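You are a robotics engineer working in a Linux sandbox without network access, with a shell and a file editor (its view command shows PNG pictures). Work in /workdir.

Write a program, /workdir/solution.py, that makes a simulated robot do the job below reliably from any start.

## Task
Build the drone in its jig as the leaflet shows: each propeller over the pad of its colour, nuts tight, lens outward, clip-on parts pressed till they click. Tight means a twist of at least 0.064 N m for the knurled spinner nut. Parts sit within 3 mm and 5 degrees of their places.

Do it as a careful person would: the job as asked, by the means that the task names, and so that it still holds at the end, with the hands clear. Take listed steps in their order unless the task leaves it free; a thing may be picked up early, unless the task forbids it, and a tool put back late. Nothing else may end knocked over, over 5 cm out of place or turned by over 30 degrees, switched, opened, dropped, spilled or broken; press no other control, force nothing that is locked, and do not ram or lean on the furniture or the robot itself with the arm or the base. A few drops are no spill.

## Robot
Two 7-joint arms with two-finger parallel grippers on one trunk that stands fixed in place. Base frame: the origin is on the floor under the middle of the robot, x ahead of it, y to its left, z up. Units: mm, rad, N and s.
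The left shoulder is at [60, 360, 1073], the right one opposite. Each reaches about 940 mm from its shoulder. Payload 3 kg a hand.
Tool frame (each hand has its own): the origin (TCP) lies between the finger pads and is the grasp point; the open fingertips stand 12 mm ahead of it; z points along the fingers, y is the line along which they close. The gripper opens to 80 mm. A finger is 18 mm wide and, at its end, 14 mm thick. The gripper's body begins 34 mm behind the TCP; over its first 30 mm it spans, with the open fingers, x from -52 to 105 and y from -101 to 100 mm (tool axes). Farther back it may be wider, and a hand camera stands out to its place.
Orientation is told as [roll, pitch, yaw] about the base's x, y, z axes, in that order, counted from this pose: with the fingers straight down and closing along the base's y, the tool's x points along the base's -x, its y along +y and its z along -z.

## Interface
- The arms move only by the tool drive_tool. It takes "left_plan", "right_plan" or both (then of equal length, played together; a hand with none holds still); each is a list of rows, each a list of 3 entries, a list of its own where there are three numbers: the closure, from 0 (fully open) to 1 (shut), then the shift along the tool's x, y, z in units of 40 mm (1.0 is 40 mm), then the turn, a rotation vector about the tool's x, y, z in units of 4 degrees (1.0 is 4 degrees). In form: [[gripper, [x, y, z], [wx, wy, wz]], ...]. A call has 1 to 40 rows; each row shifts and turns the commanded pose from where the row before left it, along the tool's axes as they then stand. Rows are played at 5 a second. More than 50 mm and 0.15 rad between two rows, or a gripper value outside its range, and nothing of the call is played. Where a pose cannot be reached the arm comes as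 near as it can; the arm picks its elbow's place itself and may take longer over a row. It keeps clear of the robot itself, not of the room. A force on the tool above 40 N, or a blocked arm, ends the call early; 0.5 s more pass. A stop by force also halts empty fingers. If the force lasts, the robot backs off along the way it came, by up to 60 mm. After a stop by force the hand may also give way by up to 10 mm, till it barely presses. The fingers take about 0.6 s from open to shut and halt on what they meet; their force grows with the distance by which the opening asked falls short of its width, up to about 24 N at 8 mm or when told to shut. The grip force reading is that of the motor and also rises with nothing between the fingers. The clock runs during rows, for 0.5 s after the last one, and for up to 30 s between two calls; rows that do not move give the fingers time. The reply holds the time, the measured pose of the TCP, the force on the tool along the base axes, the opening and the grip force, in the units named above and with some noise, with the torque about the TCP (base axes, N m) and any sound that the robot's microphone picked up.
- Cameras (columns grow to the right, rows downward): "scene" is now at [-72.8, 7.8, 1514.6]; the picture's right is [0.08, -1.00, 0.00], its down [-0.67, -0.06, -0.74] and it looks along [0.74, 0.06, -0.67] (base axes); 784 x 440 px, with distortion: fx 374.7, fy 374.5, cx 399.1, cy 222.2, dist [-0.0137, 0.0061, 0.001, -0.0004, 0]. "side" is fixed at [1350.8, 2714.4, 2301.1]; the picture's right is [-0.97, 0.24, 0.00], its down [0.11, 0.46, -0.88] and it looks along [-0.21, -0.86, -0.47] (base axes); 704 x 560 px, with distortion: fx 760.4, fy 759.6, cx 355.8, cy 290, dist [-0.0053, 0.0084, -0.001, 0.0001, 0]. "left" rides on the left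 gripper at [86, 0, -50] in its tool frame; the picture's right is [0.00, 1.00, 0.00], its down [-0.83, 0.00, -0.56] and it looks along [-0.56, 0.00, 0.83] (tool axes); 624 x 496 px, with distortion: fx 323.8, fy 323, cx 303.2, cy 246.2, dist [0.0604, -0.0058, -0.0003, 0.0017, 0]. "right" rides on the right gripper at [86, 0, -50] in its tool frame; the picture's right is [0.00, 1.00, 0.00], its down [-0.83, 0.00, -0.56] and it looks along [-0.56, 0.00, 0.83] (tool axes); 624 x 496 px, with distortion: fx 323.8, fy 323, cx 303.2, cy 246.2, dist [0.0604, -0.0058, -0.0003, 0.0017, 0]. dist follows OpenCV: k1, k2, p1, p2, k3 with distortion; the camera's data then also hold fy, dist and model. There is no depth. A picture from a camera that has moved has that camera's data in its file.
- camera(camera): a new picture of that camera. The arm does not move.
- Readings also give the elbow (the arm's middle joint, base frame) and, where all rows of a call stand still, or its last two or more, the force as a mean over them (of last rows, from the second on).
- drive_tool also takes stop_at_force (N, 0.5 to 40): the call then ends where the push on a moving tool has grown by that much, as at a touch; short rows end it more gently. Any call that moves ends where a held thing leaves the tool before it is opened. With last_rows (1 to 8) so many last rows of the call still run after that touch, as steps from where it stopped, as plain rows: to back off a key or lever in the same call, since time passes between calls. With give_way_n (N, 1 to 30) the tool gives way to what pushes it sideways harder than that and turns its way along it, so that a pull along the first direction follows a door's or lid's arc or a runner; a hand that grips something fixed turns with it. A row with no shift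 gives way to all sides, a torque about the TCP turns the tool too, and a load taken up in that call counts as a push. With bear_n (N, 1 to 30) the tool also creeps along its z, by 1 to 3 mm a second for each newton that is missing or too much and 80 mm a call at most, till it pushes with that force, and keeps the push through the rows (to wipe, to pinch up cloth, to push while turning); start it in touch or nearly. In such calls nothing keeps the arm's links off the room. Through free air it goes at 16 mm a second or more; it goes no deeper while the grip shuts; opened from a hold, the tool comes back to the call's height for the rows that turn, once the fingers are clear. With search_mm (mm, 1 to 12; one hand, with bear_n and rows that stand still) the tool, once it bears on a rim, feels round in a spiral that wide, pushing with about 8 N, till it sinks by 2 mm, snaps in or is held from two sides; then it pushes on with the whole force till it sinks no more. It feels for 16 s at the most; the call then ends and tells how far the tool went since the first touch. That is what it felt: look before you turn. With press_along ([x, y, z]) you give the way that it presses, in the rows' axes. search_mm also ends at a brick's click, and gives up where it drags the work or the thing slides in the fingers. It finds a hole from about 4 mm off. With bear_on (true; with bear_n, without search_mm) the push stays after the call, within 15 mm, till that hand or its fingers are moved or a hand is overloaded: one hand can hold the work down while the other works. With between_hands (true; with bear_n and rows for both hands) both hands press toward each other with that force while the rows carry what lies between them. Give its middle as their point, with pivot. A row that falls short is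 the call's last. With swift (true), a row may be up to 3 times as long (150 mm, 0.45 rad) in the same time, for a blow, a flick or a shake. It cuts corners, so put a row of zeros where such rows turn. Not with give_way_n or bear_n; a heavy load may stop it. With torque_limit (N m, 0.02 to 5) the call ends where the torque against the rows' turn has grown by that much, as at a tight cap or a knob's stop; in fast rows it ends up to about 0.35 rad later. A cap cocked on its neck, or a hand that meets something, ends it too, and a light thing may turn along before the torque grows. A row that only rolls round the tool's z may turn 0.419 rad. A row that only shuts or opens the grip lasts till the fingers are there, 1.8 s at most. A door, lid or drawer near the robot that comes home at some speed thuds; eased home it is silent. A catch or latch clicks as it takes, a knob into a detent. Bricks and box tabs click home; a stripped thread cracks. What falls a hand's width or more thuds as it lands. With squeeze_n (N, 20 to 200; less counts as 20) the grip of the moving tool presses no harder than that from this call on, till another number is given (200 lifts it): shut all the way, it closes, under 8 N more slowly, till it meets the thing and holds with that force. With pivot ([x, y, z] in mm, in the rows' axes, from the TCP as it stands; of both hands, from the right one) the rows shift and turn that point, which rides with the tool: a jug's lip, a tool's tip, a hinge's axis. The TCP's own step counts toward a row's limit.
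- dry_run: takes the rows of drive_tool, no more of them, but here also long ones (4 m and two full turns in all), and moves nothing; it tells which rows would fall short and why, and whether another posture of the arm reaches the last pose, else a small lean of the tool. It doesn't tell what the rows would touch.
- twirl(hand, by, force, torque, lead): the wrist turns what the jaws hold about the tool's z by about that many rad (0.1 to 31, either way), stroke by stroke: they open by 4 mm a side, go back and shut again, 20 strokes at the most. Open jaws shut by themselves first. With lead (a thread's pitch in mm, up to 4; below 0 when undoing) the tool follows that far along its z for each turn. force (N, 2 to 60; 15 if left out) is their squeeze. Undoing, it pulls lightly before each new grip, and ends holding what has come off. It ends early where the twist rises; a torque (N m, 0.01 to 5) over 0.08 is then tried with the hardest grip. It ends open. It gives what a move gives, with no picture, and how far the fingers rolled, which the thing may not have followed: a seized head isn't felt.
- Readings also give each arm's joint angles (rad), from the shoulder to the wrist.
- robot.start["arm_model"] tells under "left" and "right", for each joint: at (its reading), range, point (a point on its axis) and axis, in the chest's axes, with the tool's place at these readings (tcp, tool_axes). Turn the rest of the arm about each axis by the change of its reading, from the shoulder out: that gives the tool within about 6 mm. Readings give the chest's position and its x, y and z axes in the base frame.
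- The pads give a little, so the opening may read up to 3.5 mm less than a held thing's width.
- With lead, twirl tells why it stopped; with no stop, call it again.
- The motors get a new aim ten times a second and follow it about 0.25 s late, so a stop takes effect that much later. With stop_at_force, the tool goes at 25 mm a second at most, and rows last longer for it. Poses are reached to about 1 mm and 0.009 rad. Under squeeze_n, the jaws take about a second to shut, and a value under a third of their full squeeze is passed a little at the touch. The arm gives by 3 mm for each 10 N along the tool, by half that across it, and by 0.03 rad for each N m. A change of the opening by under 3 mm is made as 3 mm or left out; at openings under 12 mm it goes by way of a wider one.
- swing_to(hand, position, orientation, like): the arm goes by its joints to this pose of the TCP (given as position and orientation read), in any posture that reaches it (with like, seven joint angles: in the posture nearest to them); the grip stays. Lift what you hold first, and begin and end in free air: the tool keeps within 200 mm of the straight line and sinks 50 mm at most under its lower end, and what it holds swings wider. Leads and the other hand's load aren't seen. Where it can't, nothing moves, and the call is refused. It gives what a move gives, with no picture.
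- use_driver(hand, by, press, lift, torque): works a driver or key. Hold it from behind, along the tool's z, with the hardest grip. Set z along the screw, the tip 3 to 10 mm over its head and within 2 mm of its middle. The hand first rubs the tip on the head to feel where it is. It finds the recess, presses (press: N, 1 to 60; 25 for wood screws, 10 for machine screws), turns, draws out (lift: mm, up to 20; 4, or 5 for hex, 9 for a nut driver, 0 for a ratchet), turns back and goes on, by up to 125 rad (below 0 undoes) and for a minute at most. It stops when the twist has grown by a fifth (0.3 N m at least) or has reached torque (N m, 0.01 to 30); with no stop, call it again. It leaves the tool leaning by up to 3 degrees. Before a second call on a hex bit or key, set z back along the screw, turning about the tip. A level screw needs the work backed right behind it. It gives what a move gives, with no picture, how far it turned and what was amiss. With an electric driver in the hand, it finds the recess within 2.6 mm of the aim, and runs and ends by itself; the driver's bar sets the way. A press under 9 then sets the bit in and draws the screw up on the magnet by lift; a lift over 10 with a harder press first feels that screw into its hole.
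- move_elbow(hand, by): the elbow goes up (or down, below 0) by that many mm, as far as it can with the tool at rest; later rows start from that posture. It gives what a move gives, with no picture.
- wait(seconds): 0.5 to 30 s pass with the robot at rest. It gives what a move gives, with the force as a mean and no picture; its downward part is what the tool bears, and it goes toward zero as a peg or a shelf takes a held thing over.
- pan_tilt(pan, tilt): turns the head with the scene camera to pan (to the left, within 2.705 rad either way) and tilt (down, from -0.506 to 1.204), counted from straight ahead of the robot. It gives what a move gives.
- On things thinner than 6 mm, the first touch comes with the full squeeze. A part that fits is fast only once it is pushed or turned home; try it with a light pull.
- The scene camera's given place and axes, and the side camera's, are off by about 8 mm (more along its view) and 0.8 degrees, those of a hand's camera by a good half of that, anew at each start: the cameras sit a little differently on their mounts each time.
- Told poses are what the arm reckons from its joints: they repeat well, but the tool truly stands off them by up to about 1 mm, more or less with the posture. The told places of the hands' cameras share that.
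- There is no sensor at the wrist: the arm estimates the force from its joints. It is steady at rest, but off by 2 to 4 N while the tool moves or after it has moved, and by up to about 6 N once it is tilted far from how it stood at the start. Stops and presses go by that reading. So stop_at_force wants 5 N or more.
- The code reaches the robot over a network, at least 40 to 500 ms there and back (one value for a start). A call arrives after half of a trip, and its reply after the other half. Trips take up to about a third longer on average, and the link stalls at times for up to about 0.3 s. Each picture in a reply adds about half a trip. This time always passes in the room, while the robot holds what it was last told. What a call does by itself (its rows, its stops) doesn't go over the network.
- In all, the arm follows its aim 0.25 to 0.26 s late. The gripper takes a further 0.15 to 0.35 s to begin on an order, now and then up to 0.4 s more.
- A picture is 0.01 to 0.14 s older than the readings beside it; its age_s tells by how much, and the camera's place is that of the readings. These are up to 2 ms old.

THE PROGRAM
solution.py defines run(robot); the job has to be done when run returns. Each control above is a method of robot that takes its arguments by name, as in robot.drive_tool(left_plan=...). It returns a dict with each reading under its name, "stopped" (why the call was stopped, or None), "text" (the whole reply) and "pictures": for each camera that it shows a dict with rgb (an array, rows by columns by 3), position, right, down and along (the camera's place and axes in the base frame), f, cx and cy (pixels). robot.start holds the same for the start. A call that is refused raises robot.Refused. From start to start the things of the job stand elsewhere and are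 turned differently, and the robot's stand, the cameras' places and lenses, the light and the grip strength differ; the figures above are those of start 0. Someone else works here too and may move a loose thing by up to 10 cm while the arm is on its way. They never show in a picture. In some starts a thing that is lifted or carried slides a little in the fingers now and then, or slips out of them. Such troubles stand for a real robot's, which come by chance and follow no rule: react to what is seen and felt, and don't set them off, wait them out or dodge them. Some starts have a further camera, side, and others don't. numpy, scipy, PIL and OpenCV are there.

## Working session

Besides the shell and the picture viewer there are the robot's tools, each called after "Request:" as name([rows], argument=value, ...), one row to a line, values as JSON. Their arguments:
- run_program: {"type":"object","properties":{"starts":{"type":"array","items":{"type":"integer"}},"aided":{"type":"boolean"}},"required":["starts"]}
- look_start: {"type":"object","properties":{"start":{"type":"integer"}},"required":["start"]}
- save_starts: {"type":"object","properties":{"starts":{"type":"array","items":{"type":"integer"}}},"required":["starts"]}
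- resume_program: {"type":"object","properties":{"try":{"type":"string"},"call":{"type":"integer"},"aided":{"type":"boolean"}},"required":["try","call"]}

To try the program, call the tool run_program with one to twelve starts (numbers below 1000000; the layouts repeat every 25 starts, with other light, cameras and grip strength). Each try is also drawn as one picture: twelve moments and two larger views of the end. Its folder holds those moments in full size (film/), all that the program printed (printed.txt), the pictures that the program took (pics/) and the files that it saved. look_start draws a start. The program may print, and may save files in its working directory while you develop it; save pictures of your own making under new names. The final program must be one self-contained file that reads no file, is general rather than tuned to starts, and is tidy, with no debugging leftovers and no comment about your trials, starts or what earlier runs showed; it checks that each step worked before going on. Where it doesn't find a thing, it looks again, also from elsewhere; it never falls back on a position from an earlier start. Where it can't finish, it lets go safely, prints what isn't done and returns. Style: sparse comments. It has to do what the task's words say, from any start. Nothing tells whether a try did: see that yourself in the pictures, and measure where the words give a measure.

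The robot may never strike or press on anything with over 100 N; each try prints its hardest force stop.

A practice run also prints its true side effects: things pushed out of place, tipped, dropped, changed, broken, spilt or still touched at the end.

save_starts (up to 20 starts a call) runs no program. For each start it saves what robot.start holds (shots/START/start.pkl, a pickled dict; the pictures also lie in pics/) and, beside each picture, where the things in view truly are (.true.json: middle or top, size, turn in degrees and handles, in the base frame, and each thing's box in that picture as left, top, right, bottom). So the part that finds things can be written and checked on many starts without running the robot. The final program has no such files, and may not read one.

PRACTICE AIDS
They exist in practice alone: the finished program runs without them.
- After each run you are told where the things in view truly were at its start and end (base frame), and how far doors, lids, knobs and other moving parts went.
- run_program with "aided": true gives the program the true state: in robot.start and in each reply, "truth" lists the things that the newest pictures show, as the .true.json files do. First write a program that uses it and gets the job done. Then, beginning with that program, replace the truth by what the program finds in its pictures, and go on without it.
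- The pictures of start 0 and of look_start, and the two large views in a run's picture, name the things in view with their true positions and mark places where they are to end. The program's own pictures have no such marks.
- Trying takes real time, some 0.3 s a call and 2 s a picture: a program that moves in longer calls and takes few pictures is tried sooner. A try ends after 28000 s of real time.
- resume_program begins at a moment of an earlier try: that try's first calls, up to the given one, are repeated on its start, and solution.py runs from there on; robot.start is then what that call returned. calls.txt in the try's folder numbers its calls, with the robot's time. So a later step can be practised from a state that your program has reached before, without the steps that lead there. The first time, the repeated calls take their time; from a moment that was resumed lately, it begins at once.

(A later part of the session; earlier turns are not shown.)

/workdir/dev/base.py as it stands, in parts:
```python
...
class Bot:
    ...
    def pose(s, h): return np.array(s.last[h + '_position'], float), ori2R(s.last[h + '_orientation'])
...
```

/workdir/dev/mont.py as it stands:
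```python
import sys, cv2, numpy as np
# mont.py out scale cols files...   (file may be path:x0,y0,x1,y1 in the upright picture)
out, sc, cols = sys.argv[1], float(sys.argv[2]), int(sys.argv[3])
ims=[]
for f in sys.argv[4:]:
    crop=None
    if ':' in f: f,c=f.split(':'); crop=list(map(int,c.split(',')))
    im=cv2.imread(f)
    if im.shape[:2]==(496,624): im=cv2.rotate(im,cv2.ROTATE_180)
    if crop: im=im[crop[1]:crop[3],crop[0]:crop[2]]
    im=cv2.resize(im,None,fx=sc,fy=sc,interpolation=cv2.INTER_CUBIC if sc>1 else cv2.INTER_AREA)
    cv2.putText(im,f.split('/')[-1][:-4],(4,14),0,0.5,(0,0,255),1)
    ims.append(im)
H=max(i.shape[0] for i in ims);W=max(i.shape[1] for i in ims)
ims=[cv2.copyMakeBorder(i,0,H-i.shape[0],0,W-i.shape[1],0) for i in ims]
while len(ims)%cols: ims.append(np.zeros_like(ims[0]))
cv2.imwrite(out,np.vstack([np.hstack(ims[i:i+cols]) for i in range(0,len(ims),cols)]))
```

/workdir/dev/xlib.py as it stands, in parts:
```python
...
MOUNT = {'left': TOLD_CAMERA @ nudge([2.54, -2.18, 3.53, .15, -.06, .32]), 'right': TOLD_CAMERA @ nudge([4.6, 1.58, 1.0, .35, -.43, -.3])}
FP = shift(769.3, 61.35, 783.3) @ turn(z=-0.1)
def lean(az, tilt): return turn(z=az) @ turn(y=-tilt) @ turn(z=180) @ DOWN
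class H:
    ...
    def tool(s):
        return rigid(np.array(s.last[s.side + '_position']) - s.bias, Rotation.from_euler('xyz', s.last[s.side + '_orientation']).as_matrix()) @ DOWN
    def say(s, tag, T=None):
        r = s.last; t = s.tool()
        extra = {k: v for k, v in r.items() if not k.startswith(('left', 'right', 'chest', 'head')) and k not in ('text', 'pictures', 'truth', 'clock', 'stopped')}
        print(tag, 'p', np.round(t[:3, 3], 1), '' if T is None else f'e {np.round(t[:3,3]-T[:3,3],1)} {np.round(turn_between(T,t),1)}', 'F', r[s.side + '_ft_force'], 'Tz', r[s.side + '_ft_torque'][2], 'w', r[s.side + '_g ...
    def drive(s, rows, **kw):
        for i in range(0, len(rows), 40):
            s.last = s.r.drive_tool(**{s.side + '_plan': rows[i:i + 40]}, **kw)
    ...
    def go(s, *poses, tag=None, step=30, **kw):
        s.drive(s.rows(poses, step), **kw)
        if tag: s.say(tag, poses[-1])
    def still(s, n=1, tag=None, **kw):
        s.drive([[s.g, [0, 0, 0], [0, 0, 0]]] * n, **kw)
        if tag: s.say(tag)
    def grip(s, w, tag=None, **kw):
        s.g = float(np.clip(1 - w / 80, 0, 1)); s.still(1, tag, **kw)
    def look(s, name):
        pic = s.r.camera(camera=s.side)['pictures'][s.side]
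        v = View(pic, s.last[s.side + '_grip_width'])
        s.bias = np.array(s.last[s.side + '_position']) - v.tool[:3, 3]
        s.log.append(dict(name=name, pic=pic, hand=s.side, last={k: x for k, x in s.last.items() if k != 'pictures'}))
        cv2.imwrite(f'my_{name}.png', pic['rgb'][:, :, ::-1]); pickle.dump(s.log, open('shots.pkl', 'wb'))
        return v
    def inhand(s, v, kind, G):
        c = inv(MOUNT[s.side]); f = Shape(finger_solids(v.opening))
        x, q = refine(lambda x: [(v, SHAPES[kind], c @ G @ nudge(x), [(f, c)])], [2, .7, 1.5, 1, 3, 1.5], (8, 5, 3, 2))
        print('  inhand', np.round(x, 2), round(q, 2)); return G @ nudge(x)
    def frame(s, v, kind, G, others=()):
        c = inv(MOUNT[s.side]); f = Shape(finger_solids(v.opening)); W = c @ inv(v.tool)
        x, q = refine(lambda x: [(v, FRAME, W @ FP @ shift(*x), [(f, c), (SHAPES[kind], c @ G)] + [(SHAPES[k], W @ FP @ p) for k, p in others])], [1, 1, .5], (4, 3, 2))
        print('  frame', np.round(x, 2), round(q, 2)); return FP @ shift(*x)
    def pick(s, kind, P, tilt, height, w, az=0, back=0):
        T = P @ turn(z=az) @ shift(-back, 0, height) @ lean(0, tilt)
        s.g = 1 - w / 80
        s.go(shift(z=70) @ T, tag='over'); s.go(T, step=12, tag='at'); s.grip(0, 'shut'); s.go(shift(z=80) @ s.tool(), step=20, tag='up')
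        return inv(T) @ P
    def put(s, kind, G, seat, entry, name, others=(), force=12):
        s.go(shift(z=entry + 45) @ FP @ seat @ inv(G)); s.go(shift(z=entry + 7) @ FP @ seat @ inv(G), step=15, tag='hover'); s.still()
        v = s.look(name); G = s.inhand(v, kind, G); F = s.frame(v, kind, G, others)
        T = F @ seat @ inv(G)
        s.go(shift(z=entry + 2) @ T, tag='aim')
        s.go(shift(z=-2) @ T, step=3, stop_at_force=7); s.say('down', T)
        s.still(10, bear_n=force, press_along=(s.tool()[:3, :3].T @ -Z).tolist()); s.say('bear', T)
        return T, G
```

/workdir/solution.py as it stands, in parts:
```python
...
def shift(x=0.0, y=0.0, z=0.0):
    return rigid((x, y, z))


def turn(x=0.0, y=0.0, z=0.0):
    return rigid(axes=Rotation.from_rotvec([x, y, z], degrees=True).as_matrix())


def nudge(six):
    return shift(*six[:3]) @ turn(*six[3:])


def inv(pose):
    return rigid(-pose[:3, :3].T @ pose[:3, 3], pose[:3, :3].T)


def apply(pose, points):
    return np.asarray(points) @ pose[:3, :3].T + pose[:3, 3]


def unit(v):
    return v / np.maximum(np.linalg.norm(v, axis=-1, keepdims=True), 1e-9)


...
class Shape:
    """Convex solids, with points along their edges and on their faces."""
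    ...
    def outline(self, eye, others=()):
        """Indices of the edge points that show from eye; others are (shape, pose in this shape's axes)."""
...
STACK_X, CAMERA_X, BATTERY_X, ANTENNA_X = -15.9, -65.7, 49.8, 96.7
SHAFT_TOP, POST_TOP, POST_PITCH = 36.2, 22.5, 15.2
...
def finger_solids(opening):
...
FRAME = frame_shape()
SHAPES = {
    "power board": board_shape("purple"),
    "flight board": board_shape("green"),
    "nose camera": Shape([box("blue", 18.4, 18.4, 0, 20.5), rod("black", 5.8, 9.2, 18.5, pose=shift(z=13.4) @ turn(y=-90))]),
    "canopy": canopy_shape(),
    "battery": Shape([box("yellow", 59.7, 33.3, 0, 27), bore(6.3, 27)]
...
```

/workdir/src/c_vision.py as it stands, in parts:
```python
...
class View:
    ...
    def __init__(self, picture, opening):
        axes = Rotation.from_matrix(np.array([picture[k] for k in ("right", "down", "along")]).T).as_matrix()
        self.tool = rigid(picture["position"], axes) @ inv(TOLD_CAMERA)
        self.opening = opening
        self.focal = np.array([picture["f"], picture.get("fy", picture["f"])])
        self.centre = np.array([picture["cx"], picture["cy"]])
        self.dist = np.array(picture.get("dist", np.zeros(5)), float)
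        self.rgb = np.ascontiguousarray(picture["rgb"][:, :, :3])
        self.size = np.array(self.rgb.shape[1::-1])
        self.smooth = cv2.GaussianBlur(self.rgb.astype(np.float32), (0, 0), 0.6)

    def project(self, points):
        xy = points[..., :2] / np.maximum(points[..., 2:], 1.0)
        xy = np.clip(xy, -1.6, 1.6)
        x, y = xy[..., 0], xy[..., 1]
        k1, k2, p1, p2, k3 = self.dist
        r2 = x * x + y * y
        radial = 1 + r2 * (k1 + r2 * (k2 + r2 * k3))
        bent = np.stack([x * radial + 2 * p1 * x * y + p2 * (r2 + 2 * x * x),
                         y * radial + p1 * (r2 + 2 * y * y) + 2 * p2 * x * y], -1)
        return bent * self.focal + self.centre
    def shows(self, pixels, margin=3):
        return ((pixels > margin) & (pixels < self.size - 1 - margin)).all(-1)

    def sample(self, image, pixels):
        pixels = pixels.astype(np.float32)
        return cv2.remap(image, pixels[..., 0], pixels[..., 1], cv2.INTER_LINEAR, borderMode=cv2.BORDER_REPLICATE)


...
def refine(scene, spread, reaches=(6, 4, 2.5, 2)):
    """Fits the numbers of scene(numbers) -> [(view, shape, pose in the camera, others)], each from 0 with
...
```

View /workdir/v/m.png

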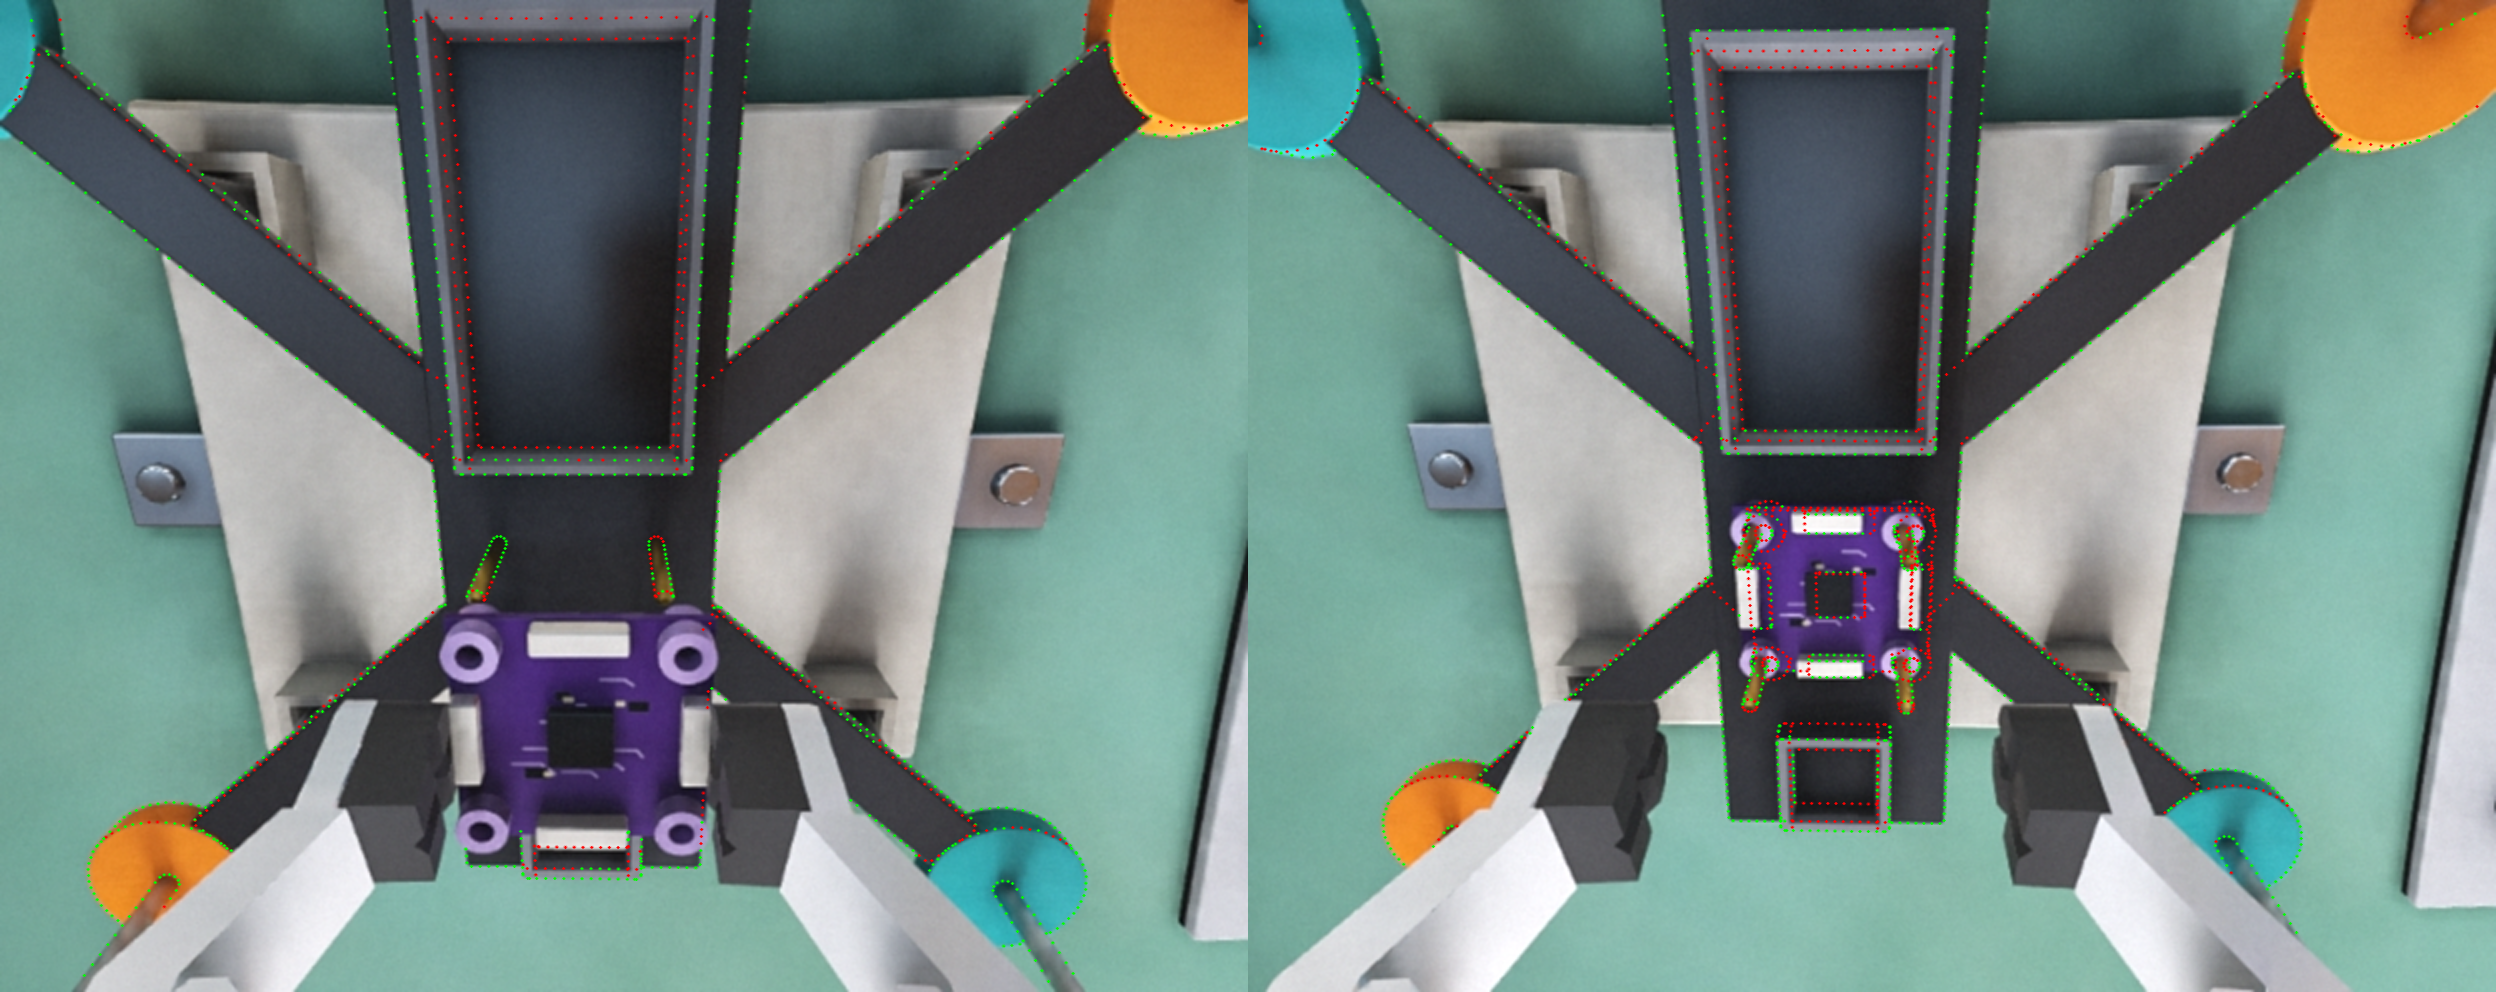

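```bash
cd /workdir && cat runs/005_start0/calls.txt | cut -c1-150 | tail -22; cat >> src/c_vision.py <<'EOF'


def grid(*axes):
    return np.stack(np.meshgrid(*axes, indexing="ij"), -1).reshape(-1, len(axes))


def span(half, step):
    n = int(np.ceil(half / step))
    return np.arange(-n, n + 1) * step


def sweep(view, shape, pose, others, offsets, blur=1.0):
    """How well the outline lies on the picture's edges with the shape shifted by each offset (its own axes)."""
    index = shape.outline(inv(pose)[:3, 3], [(s, inv(pose) @ p) for s, p in others])
    index = index[view.shows(view.project(apply(pose, shape.points[index])))]
    if len(index) < 8:
        return np.zeros(len(offsets))
    index = index[::1 + len(index) // 300]
    points = apply(pose, shape.points[index])
    tangent = unit(view.project(points + 0.1 * shape.tangents[index] @ pose[:3, :3].T) - view.project(points))
    xx, xy, yy = np.moveaxis(view.sample(view.structure(blur), view.project(
        points[None] + (offsets @ pose[:3, :3].T)[:, None])), -1, 0)
    tx, ty = tangent.T
    along = xx * tx * tx + 2 * xy * tx * ty + yy * ty * ty
    across = np.sqrt(np.maximum(xx + yy - 3 * along, 0))
    return (across / (across + 8)).mean(1)
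EOF
python3 - <<'EOF'
s=open('/workdir/src/c_vision.py').read()
s=s.replace("""        self.smooth = cv2.GaussianBlur(self.rgb.astype(np.float32), (0, 0), 0.6)
""","""        self.smooth = cv2.GaussianBlur(self.rgb.astype(np.float32), (0, 0), 0.6)
        self.tensors = {}

    def structure(self, blur):
        \"\"\"Products of the colour gradients (xx, xy, yy) at each pixel.\"\"\"
        if blur not in self.tensors:
            image = cv2.GaussianBlur(self.rgb.astype(np.float32), (0, 0), blur)
            gy, gx = np.gradient(image * blur, axis=(0, 1))
            self.tensors[blur] = np.dstack([(a * b).sum(2) for a, b in ((gx, gx), (gx, gy), (gy, gy))])
        return self.tensors[blur]
""")
open('/workdir/src/c_vision.py','w').write(s)
s=open('/workdir/dev/xlib.py').read()
a=s.index("    def frame(s, v"); b=s.index("    def pick(")
s=s[:a]+'''    def frame(s, v, kind, G, others=()):
        c = inv(MOUNT[s.side]); f = Shape(finger_solids(v.opening)); W = c @ inv(v.tool)
        oth = lambda F: [(f, c)] + ([(SHAPES[kind], c @ G)] if kind else []) + [(SHAPES[k], W @ F @ p) for k, p in others]
        offs = grid(span(5, .5), span(5, .5), span(2, 1))
        sc = sweep(v, FRAME, W @ FP, oth(FP), offs); F0 = FP @ shift(*offs[sc.argmax()])
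        x, q = refine(lambda x: [(v, FRAME, W @ F0 @ nudge(x), oth(F0))], [1, 1, 1, .2, .2, .5], (4, 3, 2))
        print('  frame', np.round(offs[sc.argmax()] + x[:3], 2), np.round(x[3:], 2), round(q, 2)); return F0 @ nudge(x)
'''+s[b:]
a=s.index("    def put(")
s=s[:a]+'''    def put(s, kind, G, seat, entry, name, others=(), depth=-2):
        s.go(shift(z=entry + 45) @ FP @ seat @ inv(G)); s.go(shift(z=entry + 7) @ FP @ seat @ inv(G), step=15, tag='hover'); s.still()
        v = s.look(name); G = s.inhand(v, kind, G); F = s.frame(v, kind, G, others)
        T = F @ seat @ inv(G)
        s.go(shift(z=entry + 2) @ T, tag='aim')
        s.go(shift(z=depth) @ T, step=3, stop_at_force=7); s.say('down', T)
        return T, G
    def press(s, T, limit=24, n=10, step=1.0):
        for i in range(n):
            d = s.tool()[:3, :3].T @ -Z * step / 40
            s.drive([[s.g, d.tolist(), [0, 0, 0]]]); s.say('  press', T)
            if s.last[s.side + '_ft_force'][2] > limit or s.last['stopped']: break
'''
open('/workdir/dev/xlib.py','w').write(s)
EOF
cat > dev/ex4.py <<'EOF'
def run(robot):
    log = []; R = H(robot, 'right', log); R.g = 1 - 50 / 80
    R.still(); R.look('s')
    done = [('power board', shift(STACK_X))]
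    def part(kind, P, tilt, height, w, seat, entry, name, back=0):
        G = R.pick(kind, shift(*P, 748.6) @ turn(z=6.8), tilt, height, w, back=back)
        T, G = R.put(kind, G, seat, entry, name + '1', done, depth=0)
        R.press(T)
        print(R.last['text'].replace('\n', ' | ')[-300:])
        R.look(name + '2'); R.grip(w, 'open'); R.go(shift(z=60) @ R.tool()); R.look(name + '3')
        done.append((kind, seat))
    part('flight board', (819.5, -196.2), 18, 15, 52, shift(STACK_X, 0, 8), POST_TOP - 8, 'f', 2.5)
    part('nose camera', (692.8, -271.5), 5, 21, 40, shift(CAMERA_X), 5.5, 'c')
    part('canopy', (895.2, -114.8), 40, 18, 64, shift(STACK_X), POST_TOP, 'k', 6)
    part('battery', (904.1, -191.2), 38, 27, 50, shift(BATTERY_X), 8.4, 'y', 4)
EOF
cat > dev/mk.sh <<'EOF'
#!/bin/bash
cd /workdir; cat src/[abc]_*.py dev/xlib.py dev/$1.py > solution.py
EOF
chmod +x dev/mk.sh; dev/mk.sh ex4
python3 - <<'EOF'
exec(open('/workdir/solution.py').read())
def W(T,side=-1):
    z=T[:3,2]; d=T[:3,3]-207*z-np.array([60,360*side,1073]); a=d@z; b=np.linalg.norm(d-a*z); return np.hypot(a,b-88)
for P,t,h,bk,seat in (((819.5,-196.2),18,15,2.5,shift(STACK_X,0,8)),((692.8,-271.5),5,21,0,shift(CAMERA_X)),((895.2,-114.8),40,18,6,shift(STACK_X)),((904.1,-191.2),38,27,4,shift(BATTERY_X))):
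    P=shift(*P,748.6)@turn(z=6.8); T=P@shift(-bk,0,h)@lean(0,t); G=inv(T)@P
    print(W(T),W(shift(z=80)@T),W(FP@seat@inv(G)))
EOF
```

```text
8 13.1 s drive_tool
9 13.9 s drive_tool
10 14.6 s drive_tool
11 15.4 s drive_tool
12 16.4 s drive_tool
13 17.4 s drive_tool
14 19.4 s drive_tool
15 21.1 s drive_tool
16 22.8 s drive_tool
17 24.2 s drive_tool
18 26.2 s drive_tool
19 27.4 s drive_tool
20 28.2 s drive_tool
21 28.3 s camera
22 29.1 s drive_tool
23 31.5 s drive_tool
24 34.1 s drive_tool
25 36.7 s drive_tool
26 36.8 s camera
27 39.1 s drive_tool
28 40.1 s drive_tool
29 40.1 s camera
642.4187755611086 629.8991158974231 676.6668856232916
543.4671715903952 533.8348579460136 670.0832110346122
695.4872179283942 676.5961881793787 639.4340187730957
686.5874166534976 669.1209399723817 694.8532872382641
```

```bash
cd /workdir && sed -i "s/part('battery', (904.1, -191.2), 38, 27, 50, shift(BATTERY_X), 8.4, 'y', 4)/part('battery', (904.1, -191.2), 32, 27, 50, shift(BATTERY_X), 8.4, 'y', 2)/" dev/ex4.py && dev/mk.sh ex4 && python3 - <<'EOF'
exec(open('/workdir/solution.py').read())
def W(T,side=-1):
    z=T[:3,2]; d=T[:3,3]-207*z-np.array([60,360*side,1073]); a=d@z; b=np.linalg.norm(d-a*z); return np.hypot(a,b-88)
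for P,t,h,bk,seat in (((904.1,-191.2),32,27,2,shift(BATTERY_X)),):
    P=shift(*P,748.6)@turn(z=6.8); T=P@shift(-bk,0,h)@lean(0,t); G=inv(T)@P
    print(W(T),W(shift(z=80)@T),W(FP@seat@inv(G)), apply(inv(G),[-52,0,-48]))
EOF
```

```text
695.4223835287246 680.5167839876236 704.6864467875645 [-7.15346257e+01  6.25280051e-14  4.01505069e+01]
```

Request:
resume_program(try="005_start0", call=28)

```text
start 0: the program ran to its end; ended at 146 s after 98 calls; force stops 1, the hardest at 40 N; side effects: none; picture: runs/006_start0/film.png
truly, at the start (base frame, mm): motor middle [672.0, -139.0, 757.0], turned -83.0 degrees; propeller middle [626.0, 395.0, 760.0], turned -98.0 degrees; motor middle [680.0, -204.0, 757.0], turned -83.0 degrees; propeller middle [696.0, 386.0, 760.0], turned -98.0 degrees; motor middle [737.0, -132.0, 757.0], turned -83.0 degrees; propeller middle [765.0, 376.0, 760.0], turned -98.0 degrees; motor middle [745.0, -196.0, 757.0], turned -83.0 degrees; propeller middle [834.0, 367.0, 760.0], turned -98.0 degrees; power board middle [811.0, -123.0, 752.0], turned -83.0 degrees; flight board middle [820.0, -197.0, 752.0], turned -83.0 degrees; knurled spinner nut middle [613.0, 294.0, 758.0], turned -98.0 degrees; knurled spinner nut middle [682.0, 285.0, 758.0], turned -98.0 degrees; knurled spinner nut middle [751.0, 275.0, 758.0], turned -98.0 degrees; knurled spinner nut middle [821.0, 266.0, 758.0], turned -98.0 degrees; nose camera middle [689.0, -273.0, 758.0], turned -83.0 degrees; canopy middle [896.0, -116.0, 767.0], turned -83.0 degrees
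truly, at the end (base frame, mm): motor middle [672.0, -139.0, 757.0], turned -83.0 degrees; propeller middle [626.0, 395.0, 760.0], turned -98.0 degrees; motor middle [680.0, -204.0, 757.0], turned -83.0 degrees; propeller middle [696.0, 386.0, 760.0], turned -98.0 degrees; motor middle [737.0, -132.0, 757.0], turned -83.0 degrees; propeller middle [765.0, 376.0, 760.0], turned -98.0 degrees; motor middle [745.0, -196.0, 757.0], turned -83.0 degrees; propeller middle [834.0, 367.0, 760.0], turned -98.0 degrees; power board middle [754.0, 62.0, 786.0], turned -90.0 degrees; flight board middle [754.0, 62.0, 794.0], turned -90.0 degrees; knurled spinner nut middle [613.0, 294.0, 758.0], turned -98.0 degrees; knurled spinner nut middle [682.0, 285.0, 758.0], turned -98.0 degrees; knurled spinner nut middle [751.0, 275.0, 758.0], turned -98.0 degrees; knurled spinner nut middle [821.0, 266.0, 758.0], turned -98.0 degrees; nose camera middle [700.0, 62.0, 794.0], turned -88.0 degrees; canopy middle [755.0, 62.0, 803.0], turned -90.0 degrees
0.29 w 0.0 19.3 q7 -2.175  {'stops so far': '1, the hardest at 40 N'}
  inhand [ 1.82 -0.4   2.42  0.39 -1.76 -0.72] 0.15
  frame [-0.09  1.13 -1.19] [-0.05  0.02  0.01] 0.9
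aim p [816.3  62.4 816.7] e [ 0.4 -0.6 -0.4] [ 0.1 -0.   0.3] F [-2.1, 0.4, 0.7] Tz -0.34 w 0.0 19.1 q7 -2.227  {'stops so far': '1, the hardest at 40 N'}
down p [815.7  63.7 807.3] e [-0.2  0.7  0.6] [-0.  -0.  -0.3] F [-2.1, -0.5, 2.3] Tz -0.21 w 0.0 19.3 q7 -2.238  {'stops so far': '1, the hardest at 40 N'}
  press p [815.7  63.8 807.2] e [-0.2  0.8  0.5] [-0.  -0.1 -0.2] F [-1.5, 0.4, -0.6] Tz -0.34 w 0.0 18.3 q7 -2.238  {'stops so far': '1, the hardest at 40 N'}
  press p [815.5  63.8 807. ] e [-0.4  0.8  0.3] [-0.  -0.2 -0.2] F [-0.8, 0.5, 1.3] Tz -0.34 w 0.0 18.8 q7 -2.239  {'stops so far': '1, the hardest at 40 N'}
  press p [815.7  63.3 806.5] e [-0.2  0.3 -0.2] [ 0.1 -0.3 -0.2] F [-1.0, 1.0, 3.4] Tz -0.26 w 0.0 19.3 q7 -2.243  {'stops so far': '1, the hardest at 40 N'}
  press p [815.5  63.3 806.3] e [-0.4  0.3 -0.4] [ 0.1 -0.4 -0.2] F [-0.4, 0.8, 4.8] Tz -0.25 w 0.0 19.0 q7 -2.244  {'stops so far': '1, the hardest at 40 N'}
  press p [815.9  63.8 806.2] e [-0.   0.8 -0.5] [ 0.2 -0.5 -0.3] F [-3.1, -0.2, 6.0] Tz -0.23 w 0.0 18.6 q7 -2.25  {'stops so far': '1, the hardest at 40 N'}
  press p [815.6  63.5 806.1] e [-0.3  0.5 -0.6] [ 0.2 -0.6 -0.2] F [-2.0, 1.0, 7.3] Tz -0.3 w 0.0 18.9 q7 -2.248  {'stops so far': '1, the hardest at 40 N'}
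  press p [816.   63.9 806. ] e [ 0.1  0.9 -0.7] [ 0.3 -0.6 -0.2] F [-0.7, 0.5, 7.6] Tz -0.36 w 0.0 19.0 q7 -2.255  {'stops so far': '1, the hardest at 40 N'}
  press p [816.   63.6 805.9] e [ 0.1  0.6 -0.8] [ 0.3 -0.7 -0.1] F [-1.1, 0.7, 8.7] Tz -0.35 w 0.0 19.4 q7 -2.253  {'stops so far': '1, the hardest at 40 N'}
  press p [816.   63.8 805.8] e [ 0.1  0.8 -0.9] [ 0.3 -0.7 -0.1] F [-1.4, -0.8, 9.7] Tz -0.28 w 0.0 18.7 q7 -2.257  {'stops so far': '1, the hardest at 40 N'}
  press p [816.   63.6 805.7] e [ 0.1  0.6 -1. ] [ 0.3 -0.8 -0.1] F [-1.4, 0.4, 10.1] Tz -0.36 w 0.0 19.1 q7 -2.257  {'stops so far': '1, the hardest at 40 N'}
93, -2.257] | right_elbow: [348.0, -205.0, 1070.0] | right joints allow a turn about the tool's z of: [4.712, -1.396] | chest position: [-0.2, 0.1, 1073.1] | chest axes: [[1.0, 0.0, 0.0003], [0.0, 1.0, 0.0], [-0.0003, 0.0, 1.0]] | head pan, tilt: [0.086, 0.731] | stops so far: 1, the hardest at 40 N
open p [816.   63.8 806.4]  F [-2.7, 0.0, -0.8] Tz -0.2 w 50.1 0.1 q7 -2.257  {'stops so far': '1, the hardest at 40 N'}
```

```bash
cd /workdir; sed "s/{'stops so far.*//" runs/006_start0/printed.txt | cut -c1-190; cd runs/006_start0; python3 ../../dev/mont.py ../../v/m.png 0.8 4 my_f1.png my_c1.png my_k1.png my_y1.png my_f3.png my_c3.png my_k3.png my_y3.png
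```

```text
over p [ 818.2 -196.8  834.9] e [ 1.2 -0.3  1.3] [-0.   0.1 -0.2] F [-1.9, 1.0, -0.5] Tz -0.35 w 53.0 0.1 q7 -2.738  
at p [ 816.3 -195.5  763.3] e [-0.7  1.  -0.3] [-0.1  0.1 -0.1] F [-1.8, -1.5, 0.7] Tz -0.36 w 53.0 0.0 q7 -2.704  
shut p [ 816.2 -195.6  763.2]  F [-1.7, -1.3, 0.2] Tz -0.38 w 38.2 23.8 q7 -2.704  
up p [ 817.  -195.7  843. ] e [ 0.8 -0.1 -0.2] [0. 0. 0.] F [-2.1, 1.3, -1.1] Tz -0.21 w 38.2 24.4 q7 -2.73  
hover p [749.6  62.5 828.5] e [-1.3  1.1  0.7] [ 0.2 -0.1 -0. ] F [-1.9, 0.2, 0.1] Tz -0.23 w 38.2 24.3 q7 -2.246  
  inhand [ 0.95 -0.1   0.39 -0.06  0.39 -0.1 ] 0.8
  frame [ 0.65  2.27 -1.43] [-0.06  0.25  0.01] 0.66
aim p [750.9  63.4 821.2] e [ 0.3 -0.3  0.1] [-0.3 -0.4  0. ] F [-1.4, 0.3, -0.8] Tz -0.24 w 38.2 23.8 q7 -2.246  
down p [750.7  64.3 805.3] e [0.1 0.6 0.7] [-0.3  0.2  0. ] F [-1.1, -1.0, -0.5] Tz -0.17 w 38.2 24.6 q7 -2.232 stopped in row 6 (right hand): the force on the tool changed by as much as was
  press p [750.7  64.3 805.3] e [0.1 0.6 0.7] [-0.2  0.2  0. ] F [-1.2, -0.9, 0.8] Tz -0.16 w 38.2 23.9 q7 -2.234  
  press p [750.7  64.3 805.3] e [0.1 0.6 0.7] [-0.2  0.2  0. ] F [-1.5, -1.4, 3.2] Tz -0.18 w 38.2 23.6 q7 -2.234  
  press p [750.7  64.3 805.2] e [0.1 0.6 0.6] [-0.2  0.2  0. ] F [-2.3, -1.9, 4.6] Tz -0.16 w 38.2 24.0 q7 -2.234  
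  press p [750.8  64.3 805.2] e [0.2 0.6 0.6] [-0.2  0.1  0. ] F [-2.8, -2.3, 6.1] Tz -0.15 w 38.2 24.3 q7 -2.234  
  press p [750.8  64.3 805.2] e [0.2 0.6 0.6] [-0.2  0.1  0. ] F [-3.5, -2.9, 8.0] Tz -0.14 w 38.2 24.0 q7 -2.234  
  press p [750.9  64.3 805.2] e [0.3 0.6 0.6] [-0.2  0.1  0. ] F [-3.3, -2.8, 7.7] Tz -0.15 w 38.2 23.8 q7 -2.234  
  press p [750.9  64.3 805.2] e [0.3 0.6 0.6] [-0.2  0.1  0. ] F [-4.4, -3.6, 9.3] Tz -0.14 w 38.2 23.5 q7 -2.234  
  press p [751.   64.3 805.2] e [0.4 0.6 0.6] [-0.2  0.1  0. ] F [-4.9, -4.0, 11.1] Tz -0.16 w 38.2 24.2 q7 -2.234  
  press p [751.   64.3 805.2] e [0.4 0.6 0.6] [-0.2  0.3  0. ] F [-5.6, -4.4, 12.5] Tz -0.13 w 38.2 23.8 q7 -2.234  
  press p [751.1  64.3 805.2] e [0.5 0.6 0.6] [-0.2  0.3  0. ] F [-6.3, -5.0, 14.1] Tz -0.14 w 38.2 24.1 q7 -2.234  
.107, 0.269, 1.121, -0.607, 0.728, -2.234] | right_elbow: [345.0, -217.1, 1143.1] | right joints allow a turn about the tool's z of: [4.887, -1.571] | chest position: [-0.6, -0.1, 1073.2] | 
open p [750.9  64.4 805.3]  F [-0.6, 0.2, -1.2] Tz -0.18 w 52.3 0.0 q7 -2.234  
over p [ 693.2 -272.2  837.3] e [ 0.4 -0.7 -2.3] [0.4 0.2 0.2] F [0.6, 1.1, -1.0] Tz 0.01 w 40.2 0.1 q7 -2.827  
at p [ 692.6 -271.2  769.5] e [-0.2  0.3 -0.1] [ 0.   0.  -0.3] F [-0.9, 0.9, -0.1] Tz -0.09 w 40.2 0.1 q7 -2.779  
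shut p [ 692.5 -271.2  769.6]  F [-0.6, 0.9, 0.0] Tz -0.12 w 18.5 24.5 q7 -2.777  
up p [ 692.4 -271.2  850.4] e [-0.1  0.   0.8] [-0.  -0.   0.1] F [-0.8, 0.0, -1.0] Tz -0.22 w 18.5 23.8 q7 -2.848  
hover p [702.9  63.  817.8] e [-0.7  1.5  1. ] [ 0.  -0.4 -0.2] F [-0.5, 0.6, 0.2] Tz -0.14 w 18.5 24.4 q7 -2.328  
  inhand [ 0.2  -0.06 -0.18  0.03 -0.84 -0.07] 0.99
  frame [ 0.76  2.17 -1.14] [-0.05  0.15  0.  ] 0.77
aim p [705.   63.8 810.5] e [ 0.5  0.1 -0.5] [-0.1  0.1  0.4] F [-1.3, 0.5, 0.9] Tz -0.11 w 18.5 24.1 q7 -2.328  
down p [704.9  64.1 805.2] e [0.4 0.4 1.7] [-0.   0.1 -0.1] F [-0.9, -0.4, 0.4] Tz -0.09 w 18.5 24.2 q7 -2.335 stopped in row 3 (right hand): the force on the tool changed by as much as was 
  press p [704.9  64.1 805.1] e [0.4 0.4 1.6] [-0.   0.1 -0.1] F [-1.3, -0.4, 1.9] Tz -0.1 w 18.5 23.6 q7 -2.334  
  press p [704.9  64.2 805.1] e [0.4 0.5 1.6] [-0.   0.1 -0.1] F [-1.5, -0.7, 3.9] Tz -0.1 w 18.5 24.3 q7 -2.334  
  press p [704.9  64.2 805. ] e [0.4 0.5 1.5] [-0.   0.2 -0.1] F [-2.6, -1.2, 5.4] Tz -0.08 w 18.5 23.5 q7 -2.334  
  press p [705.   64.2 805. ] e [0.5 0.5 1.5] [-0.   0.2 -0.1] F [-3.0, -1.8, 7.0] Tz -0.09 w 18.5 24.0 q7 -2.334  
  press p [705.   64.3 805. ] e [0.5 0.6 1.5] [-0.   0.2 -0.1] F [-3.8, -2.4, 8.8] Tz -0.08 w 18.5 23.7 q7 -2.334  
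  press p [705.   64.3 804.9] e [0.5 0.6 1.4] [-0.   0.2 -0.1] F [-4.8, -3.0, 10.5] Tz -0.08 w 18.5 24.2 q7 -2.334  
  press p [705.   64.3 804.9] e [0.5 0.6 1.4] [-0.   0.2 -0.1] F [-5.4, -3.6, 12.0] Tz -0.08 w 18.5 24.0 q7 -2.334  
  press p [705.   64.4 804.9] e [0.5 0.7 1.4] [-0.   0.2 -0.1] F [-6.5, -4.0, 13.9] Tz -0.11 w 18.5 24.2 q7 -2.334  
  press p [705.   64.4 804.8] e [0.5 0.7 1.3] [-0.   0.2 -0.1] F [-7.1, -4.6, 15.4] Tz -0.05 w 18.5 24.3 q7 -2.334  
  press p [705.   64.4 804.8] e [0.5 0.7 1.3] [-0.   0.2 -0.1] F [-7.8, -5.4, 17.1] Tz -0.08 w 18.5 23.5 q7 -2.334  
1.079, 0.401, 1.155, -0.49, 0.937, -2.334] | right_elbow: [347.0, -228.0, 1154.9] | right joints allow a turn about the tool's z of: [4.887, -1.396] | chest position: [-0.8, -0.0, 1073.0] | 
open p [705.2  63.7 803.3]  F [-0.9, -0.2, -1.3] Tz -0.23 w 40.4 0.0 q7 -2.335  
over p [ 888.7 -114.4  836.5] e [-0.5  1.1 -0.1] [ 0.2 -0.2  0.4] F [-4.1, -0.5, -0.3] Tz -0.45 w 64.4 0.0 q7 -2.414  
at p [ 890.1 -112.8  781.8] e [ 0.9  2.7 15.2] [2.6 0.7 1.2] F [-7.3, 0.6, 20.1] Tz -0.29 w 64.4 0.0 q7 -2.436  
shut p [ 890.3 -112.7  781.1]  F [-7.6, 0.1, 19.9] Tz -0.24 w 46.5 24.1 q7 -2.449  
up p [ 889.4 -111.4  845.6] e [ -0.9   1.3 -15.5] [-2.9 -0.6 -1.3] F [-1.9, 0.1, -0.5] Tz -0.39 w 46.5 23.8 q7 -2.412  
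hover p [747.   62.1 830.9] e [-0.4  0.7  0.1] [0.3 0.1 0.3] F [-1.7, 2.5, 0.2] Tz -0.48 w 46.5 24.1 q7 -1.698  
  inhand [ 0.82  0.01 -1.41 -0.05 -1.47 -1.18] 0.23
  frame [-0.02  1.37 -1.3 ] [-0.07  0.07 -0.06] 0.74
aim p [747.1  62.3 825. ] e [-0.  -0.3 -1.1] [-0.1 -0.5 -0.2] F [-2.4, 2.5, 0.8] Tz -0.41 w 46.5 24.2 q7 -1.782  
down p [747.5  63.1 817.5] e [ 0.4  0.5 15.9] [ 0.  -0.1  0.6] F [-2.3, 2.0, 0.7] Tz -0.21 w 46.5 23.8 q7 -1.751 stopped in row 6 (right hand): the force on the tool changed by as much as wa
  press p [747.4  63.2 817.5] e [ 0.3  0.6 15.9] [-0.   0.   0.3] F [-1.8, 2.2, 2.3] Tz -0.3 w 46.5 23.8 q7 -1.751  
  press p [747.4  63.2 817.4] e [ 0.3  0.6 15.8] [-0.   0.   0.4] F [-1.9, 1.7, 3.6] Tz -0.29 w 46.5 23.9 q7 -1.749  
  press p [747.5  63.2 817.3] e [ 0.4  0.6 15.7] [-0.   0.   0.4] F [-2.5, 1.3, 4.9] Tz -0.29 w 46.5 23.5 q7 -1.747  
  press p [747.6  63.3 817.2] e [ 0.5  0.7 15.6] [-0.   0.   0.4] F [-2.7, 1.0, 6.5] Tz -0.3 w 46.5 23.8 q7 -1.747  
  press p [747.7  63.4 817.1] e [ 0.6  0.8 15.5] [-0.   0.   0.4] F [-3.3, 0.7, 7.8] Tz -0.31 w 46.5 24.2 q7 -1.749  
  press p [747.6  63.3 817.1] e [ 0.5  0.7 15.5] [0.  0.1 0.5] F [-1.8, 0.6, 9.4] Tz -0.32 w 46.5 24.1 q7 -1.744  
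  press p [747.8  63.4 817. ] e [ 0.7  0.8 15.4] [0.1 0.  0.5] F [-3.7, -0.3, 11.5] Tz -0.26 w 46.5 23.8 q7 -1.749  
  press p [747.8  63.4 817. ] e [ 0.7  0.8 15.4] [0.2 0.2 0.5] F [-2.4, -0.3, 12.4] Tz -0.27 w 46.5 24.4 q7 -1.744  
  press p [747.8  63.4 817. ] e [ 0.7  0.8 15.4] [0.2 0.2 0.5] F [-2.6, -1.1, 14.2] Tz -0.26 w 46.5 24.2 q7 -1.744  
  press p [747.9  63.3 817. ] e [ 0.8  0.7 15.4] [0.2 0.2 0.6] F [-2.1, -1.1, 15.6] Tz -0.26 w 46.5 23.7 q7 -1.744  
[0.593, 0.993, -0.07, 1.354, -0.946, 0.339, -1.744] | right_elbow: [320.0, -192.0, 1177.0] | right joints allow a turn about the tool's z of: [4.887, -1.92] | chest position: [-0.5, 0.1, 107
open p [747.7  63.1 816.7]  F [-1.7, -0.2, -1.1] Tz -0.25 w 64.5 0.0 q7 -1.74  
over p [ 902.2 -191.4  845.2] e [ 0.1  0.1 -0.4] [ 0.  -0.4 -0.2] F [-2.0, 1.2, 1.0] Tz -0.49 w 50.4 0.1 q7 -2.712  
at p [ 904.3 -191.6  790.1] e [ 2.2 -0.1 14.5] [-1.8  0.1 -0.8] F [-4.2, -1.2, 20.0] Tz -0.44 w 50.4 0.1 q7 -2.684  
shut p [ 904.7 -189.9  791.3]  F [-2.9, -0.1, -0.8] Tz -0.43 w 20.9 0.1 q7 -2.684 stopped in row 1 (right hand): the force on the tool passed its limit at 40 N (the readings are from after t
up p [ 904.5 -189.8  871.7] e [-0.2  0.1  0.4] [ 0.1  0.  -0. ] F [-3.4, -0.2, -2.8] Tz -0.29 w 0.0 19.0 q7 -2.693  
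hover p [817.1  60.9 826.4] e [ 0.  -0.3  0.7] [ 0.   0.1 -0.1] F [-2.3, -0.3, -2.2] Tz -0.29 w 0.0 19.3 q7 -2.175  
  inhand [ 1.82 -0.4   2.42  0.39 -1.76 -0.72] 0.15
  frame [-0.09  1.13 -1.19] [-0.05  0.02  0.01] 0.9
aim p [816.3  62.4 816.7] e [ 0.4 -0.6 -0.4] [ 0.1 -0.   0.3] F [-2.1, 0.4, 0.7] Tz -0.34 w 0.0 19.1 q7 -2.227  
down p [815.7  63.7 807.3] e [-0.2  0.7  0.6] [-0.  -0.  -0.3] F [-2.1, -0.5, 2.3] Tz -0.21 w 0.0 19.3 q7 -2.238  
  press p [815.7  63.8 807.2] e [-0.2  0.8  0.5] [-0.  -0.1 -0.2] F [-1.5, 0.4, -0.6] Tz -0.34 w 0.0 18.3 q7 -2.238  
  press p [815.5  63.8 807. ] e [-0.4  0.8  0.3] [-0.  -0.2 -0.2] F [-0.8, 0.5, 1.3] Tz -0.34 w 0.0 18.8 q7 -2.239  
  press p [815.7  63.3 806.5] e [-0.2  0.3 -0.2] [ 0.1 -0.3 -0.2] F [-1.0, 1.0, 3.4] Tz -0.26 w 0.0 19.3 q7 -2.243  
  press p [815.5  63.3 806.3] e [-0.4  0.3 -0.4] [ 0.1 -0.4 -0.2] F [-0.4, 0.8, 4.8] Tz -0.25 w 0.0 19.0 q7 -2.244  
  press p [815.9  63.8 806.2] e [-0.   0.8 -0.5] [ 0.2 -0.5 -0.3] F [-3.1, -0.2, 6.0] Tz -0.23 w 0.0 18.6 q7 -2.25  
  press p [815.6  63.5 806.1] e [-0.3  0.5 -0.6] [ 0.2 -0.6 -0.2] F [-2.0, 1.0, 7.3] Tz -0.3 w 0.0 18.9 q7 -2.248  
  press p [816.   63.9 806. ] e [ 0.1  0.9 -0.7] [ 0.3 -0.6 -0.2] F [-0.7, 0.5, 7.6] Tz -0.36 w 0.0 19.0 q7 -2.255  
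  press p [816.   63.6 805.9] e [ 0.1  0.6 -0.8] [ 0.3 -0.7 -0.1] F [-1.1, 0.7, 8.7] Tz -0.35 w 0.0 19.4 q7 -2.253  
  press p [816.   63.8 805.8] e [ 0.1  0.8 -0.9] [ 0.3 -0.7 -0.1] F [-1.4, -0.8, 9.7] Tz -0.28 w 0.0 18.7 q7 -2.257  
  press p [816.   63.6 805.7] e [ 0.1  0.6 -1. ] [ 0.3 -0.8 -0.1] F [-1.4, 0.4, 10.1] Tz -0.36 w 0.0 19.1 q7 -2.257  
93, -2.257] | right_elbow: [348.0, -205.0, 1070.0] | right joints allow a turn about the tool's z of: [4.712, -1.396] | chest position: [-0.2, 0.1, 1073.1] | chest axes: [[1.0, 0.0, 0.0003],
open p [816.   63.8 806.4]  F [-2.7, 0.0, -0.8] Tz -0.2 w 50.1 0.1 q7 -2.257  
```

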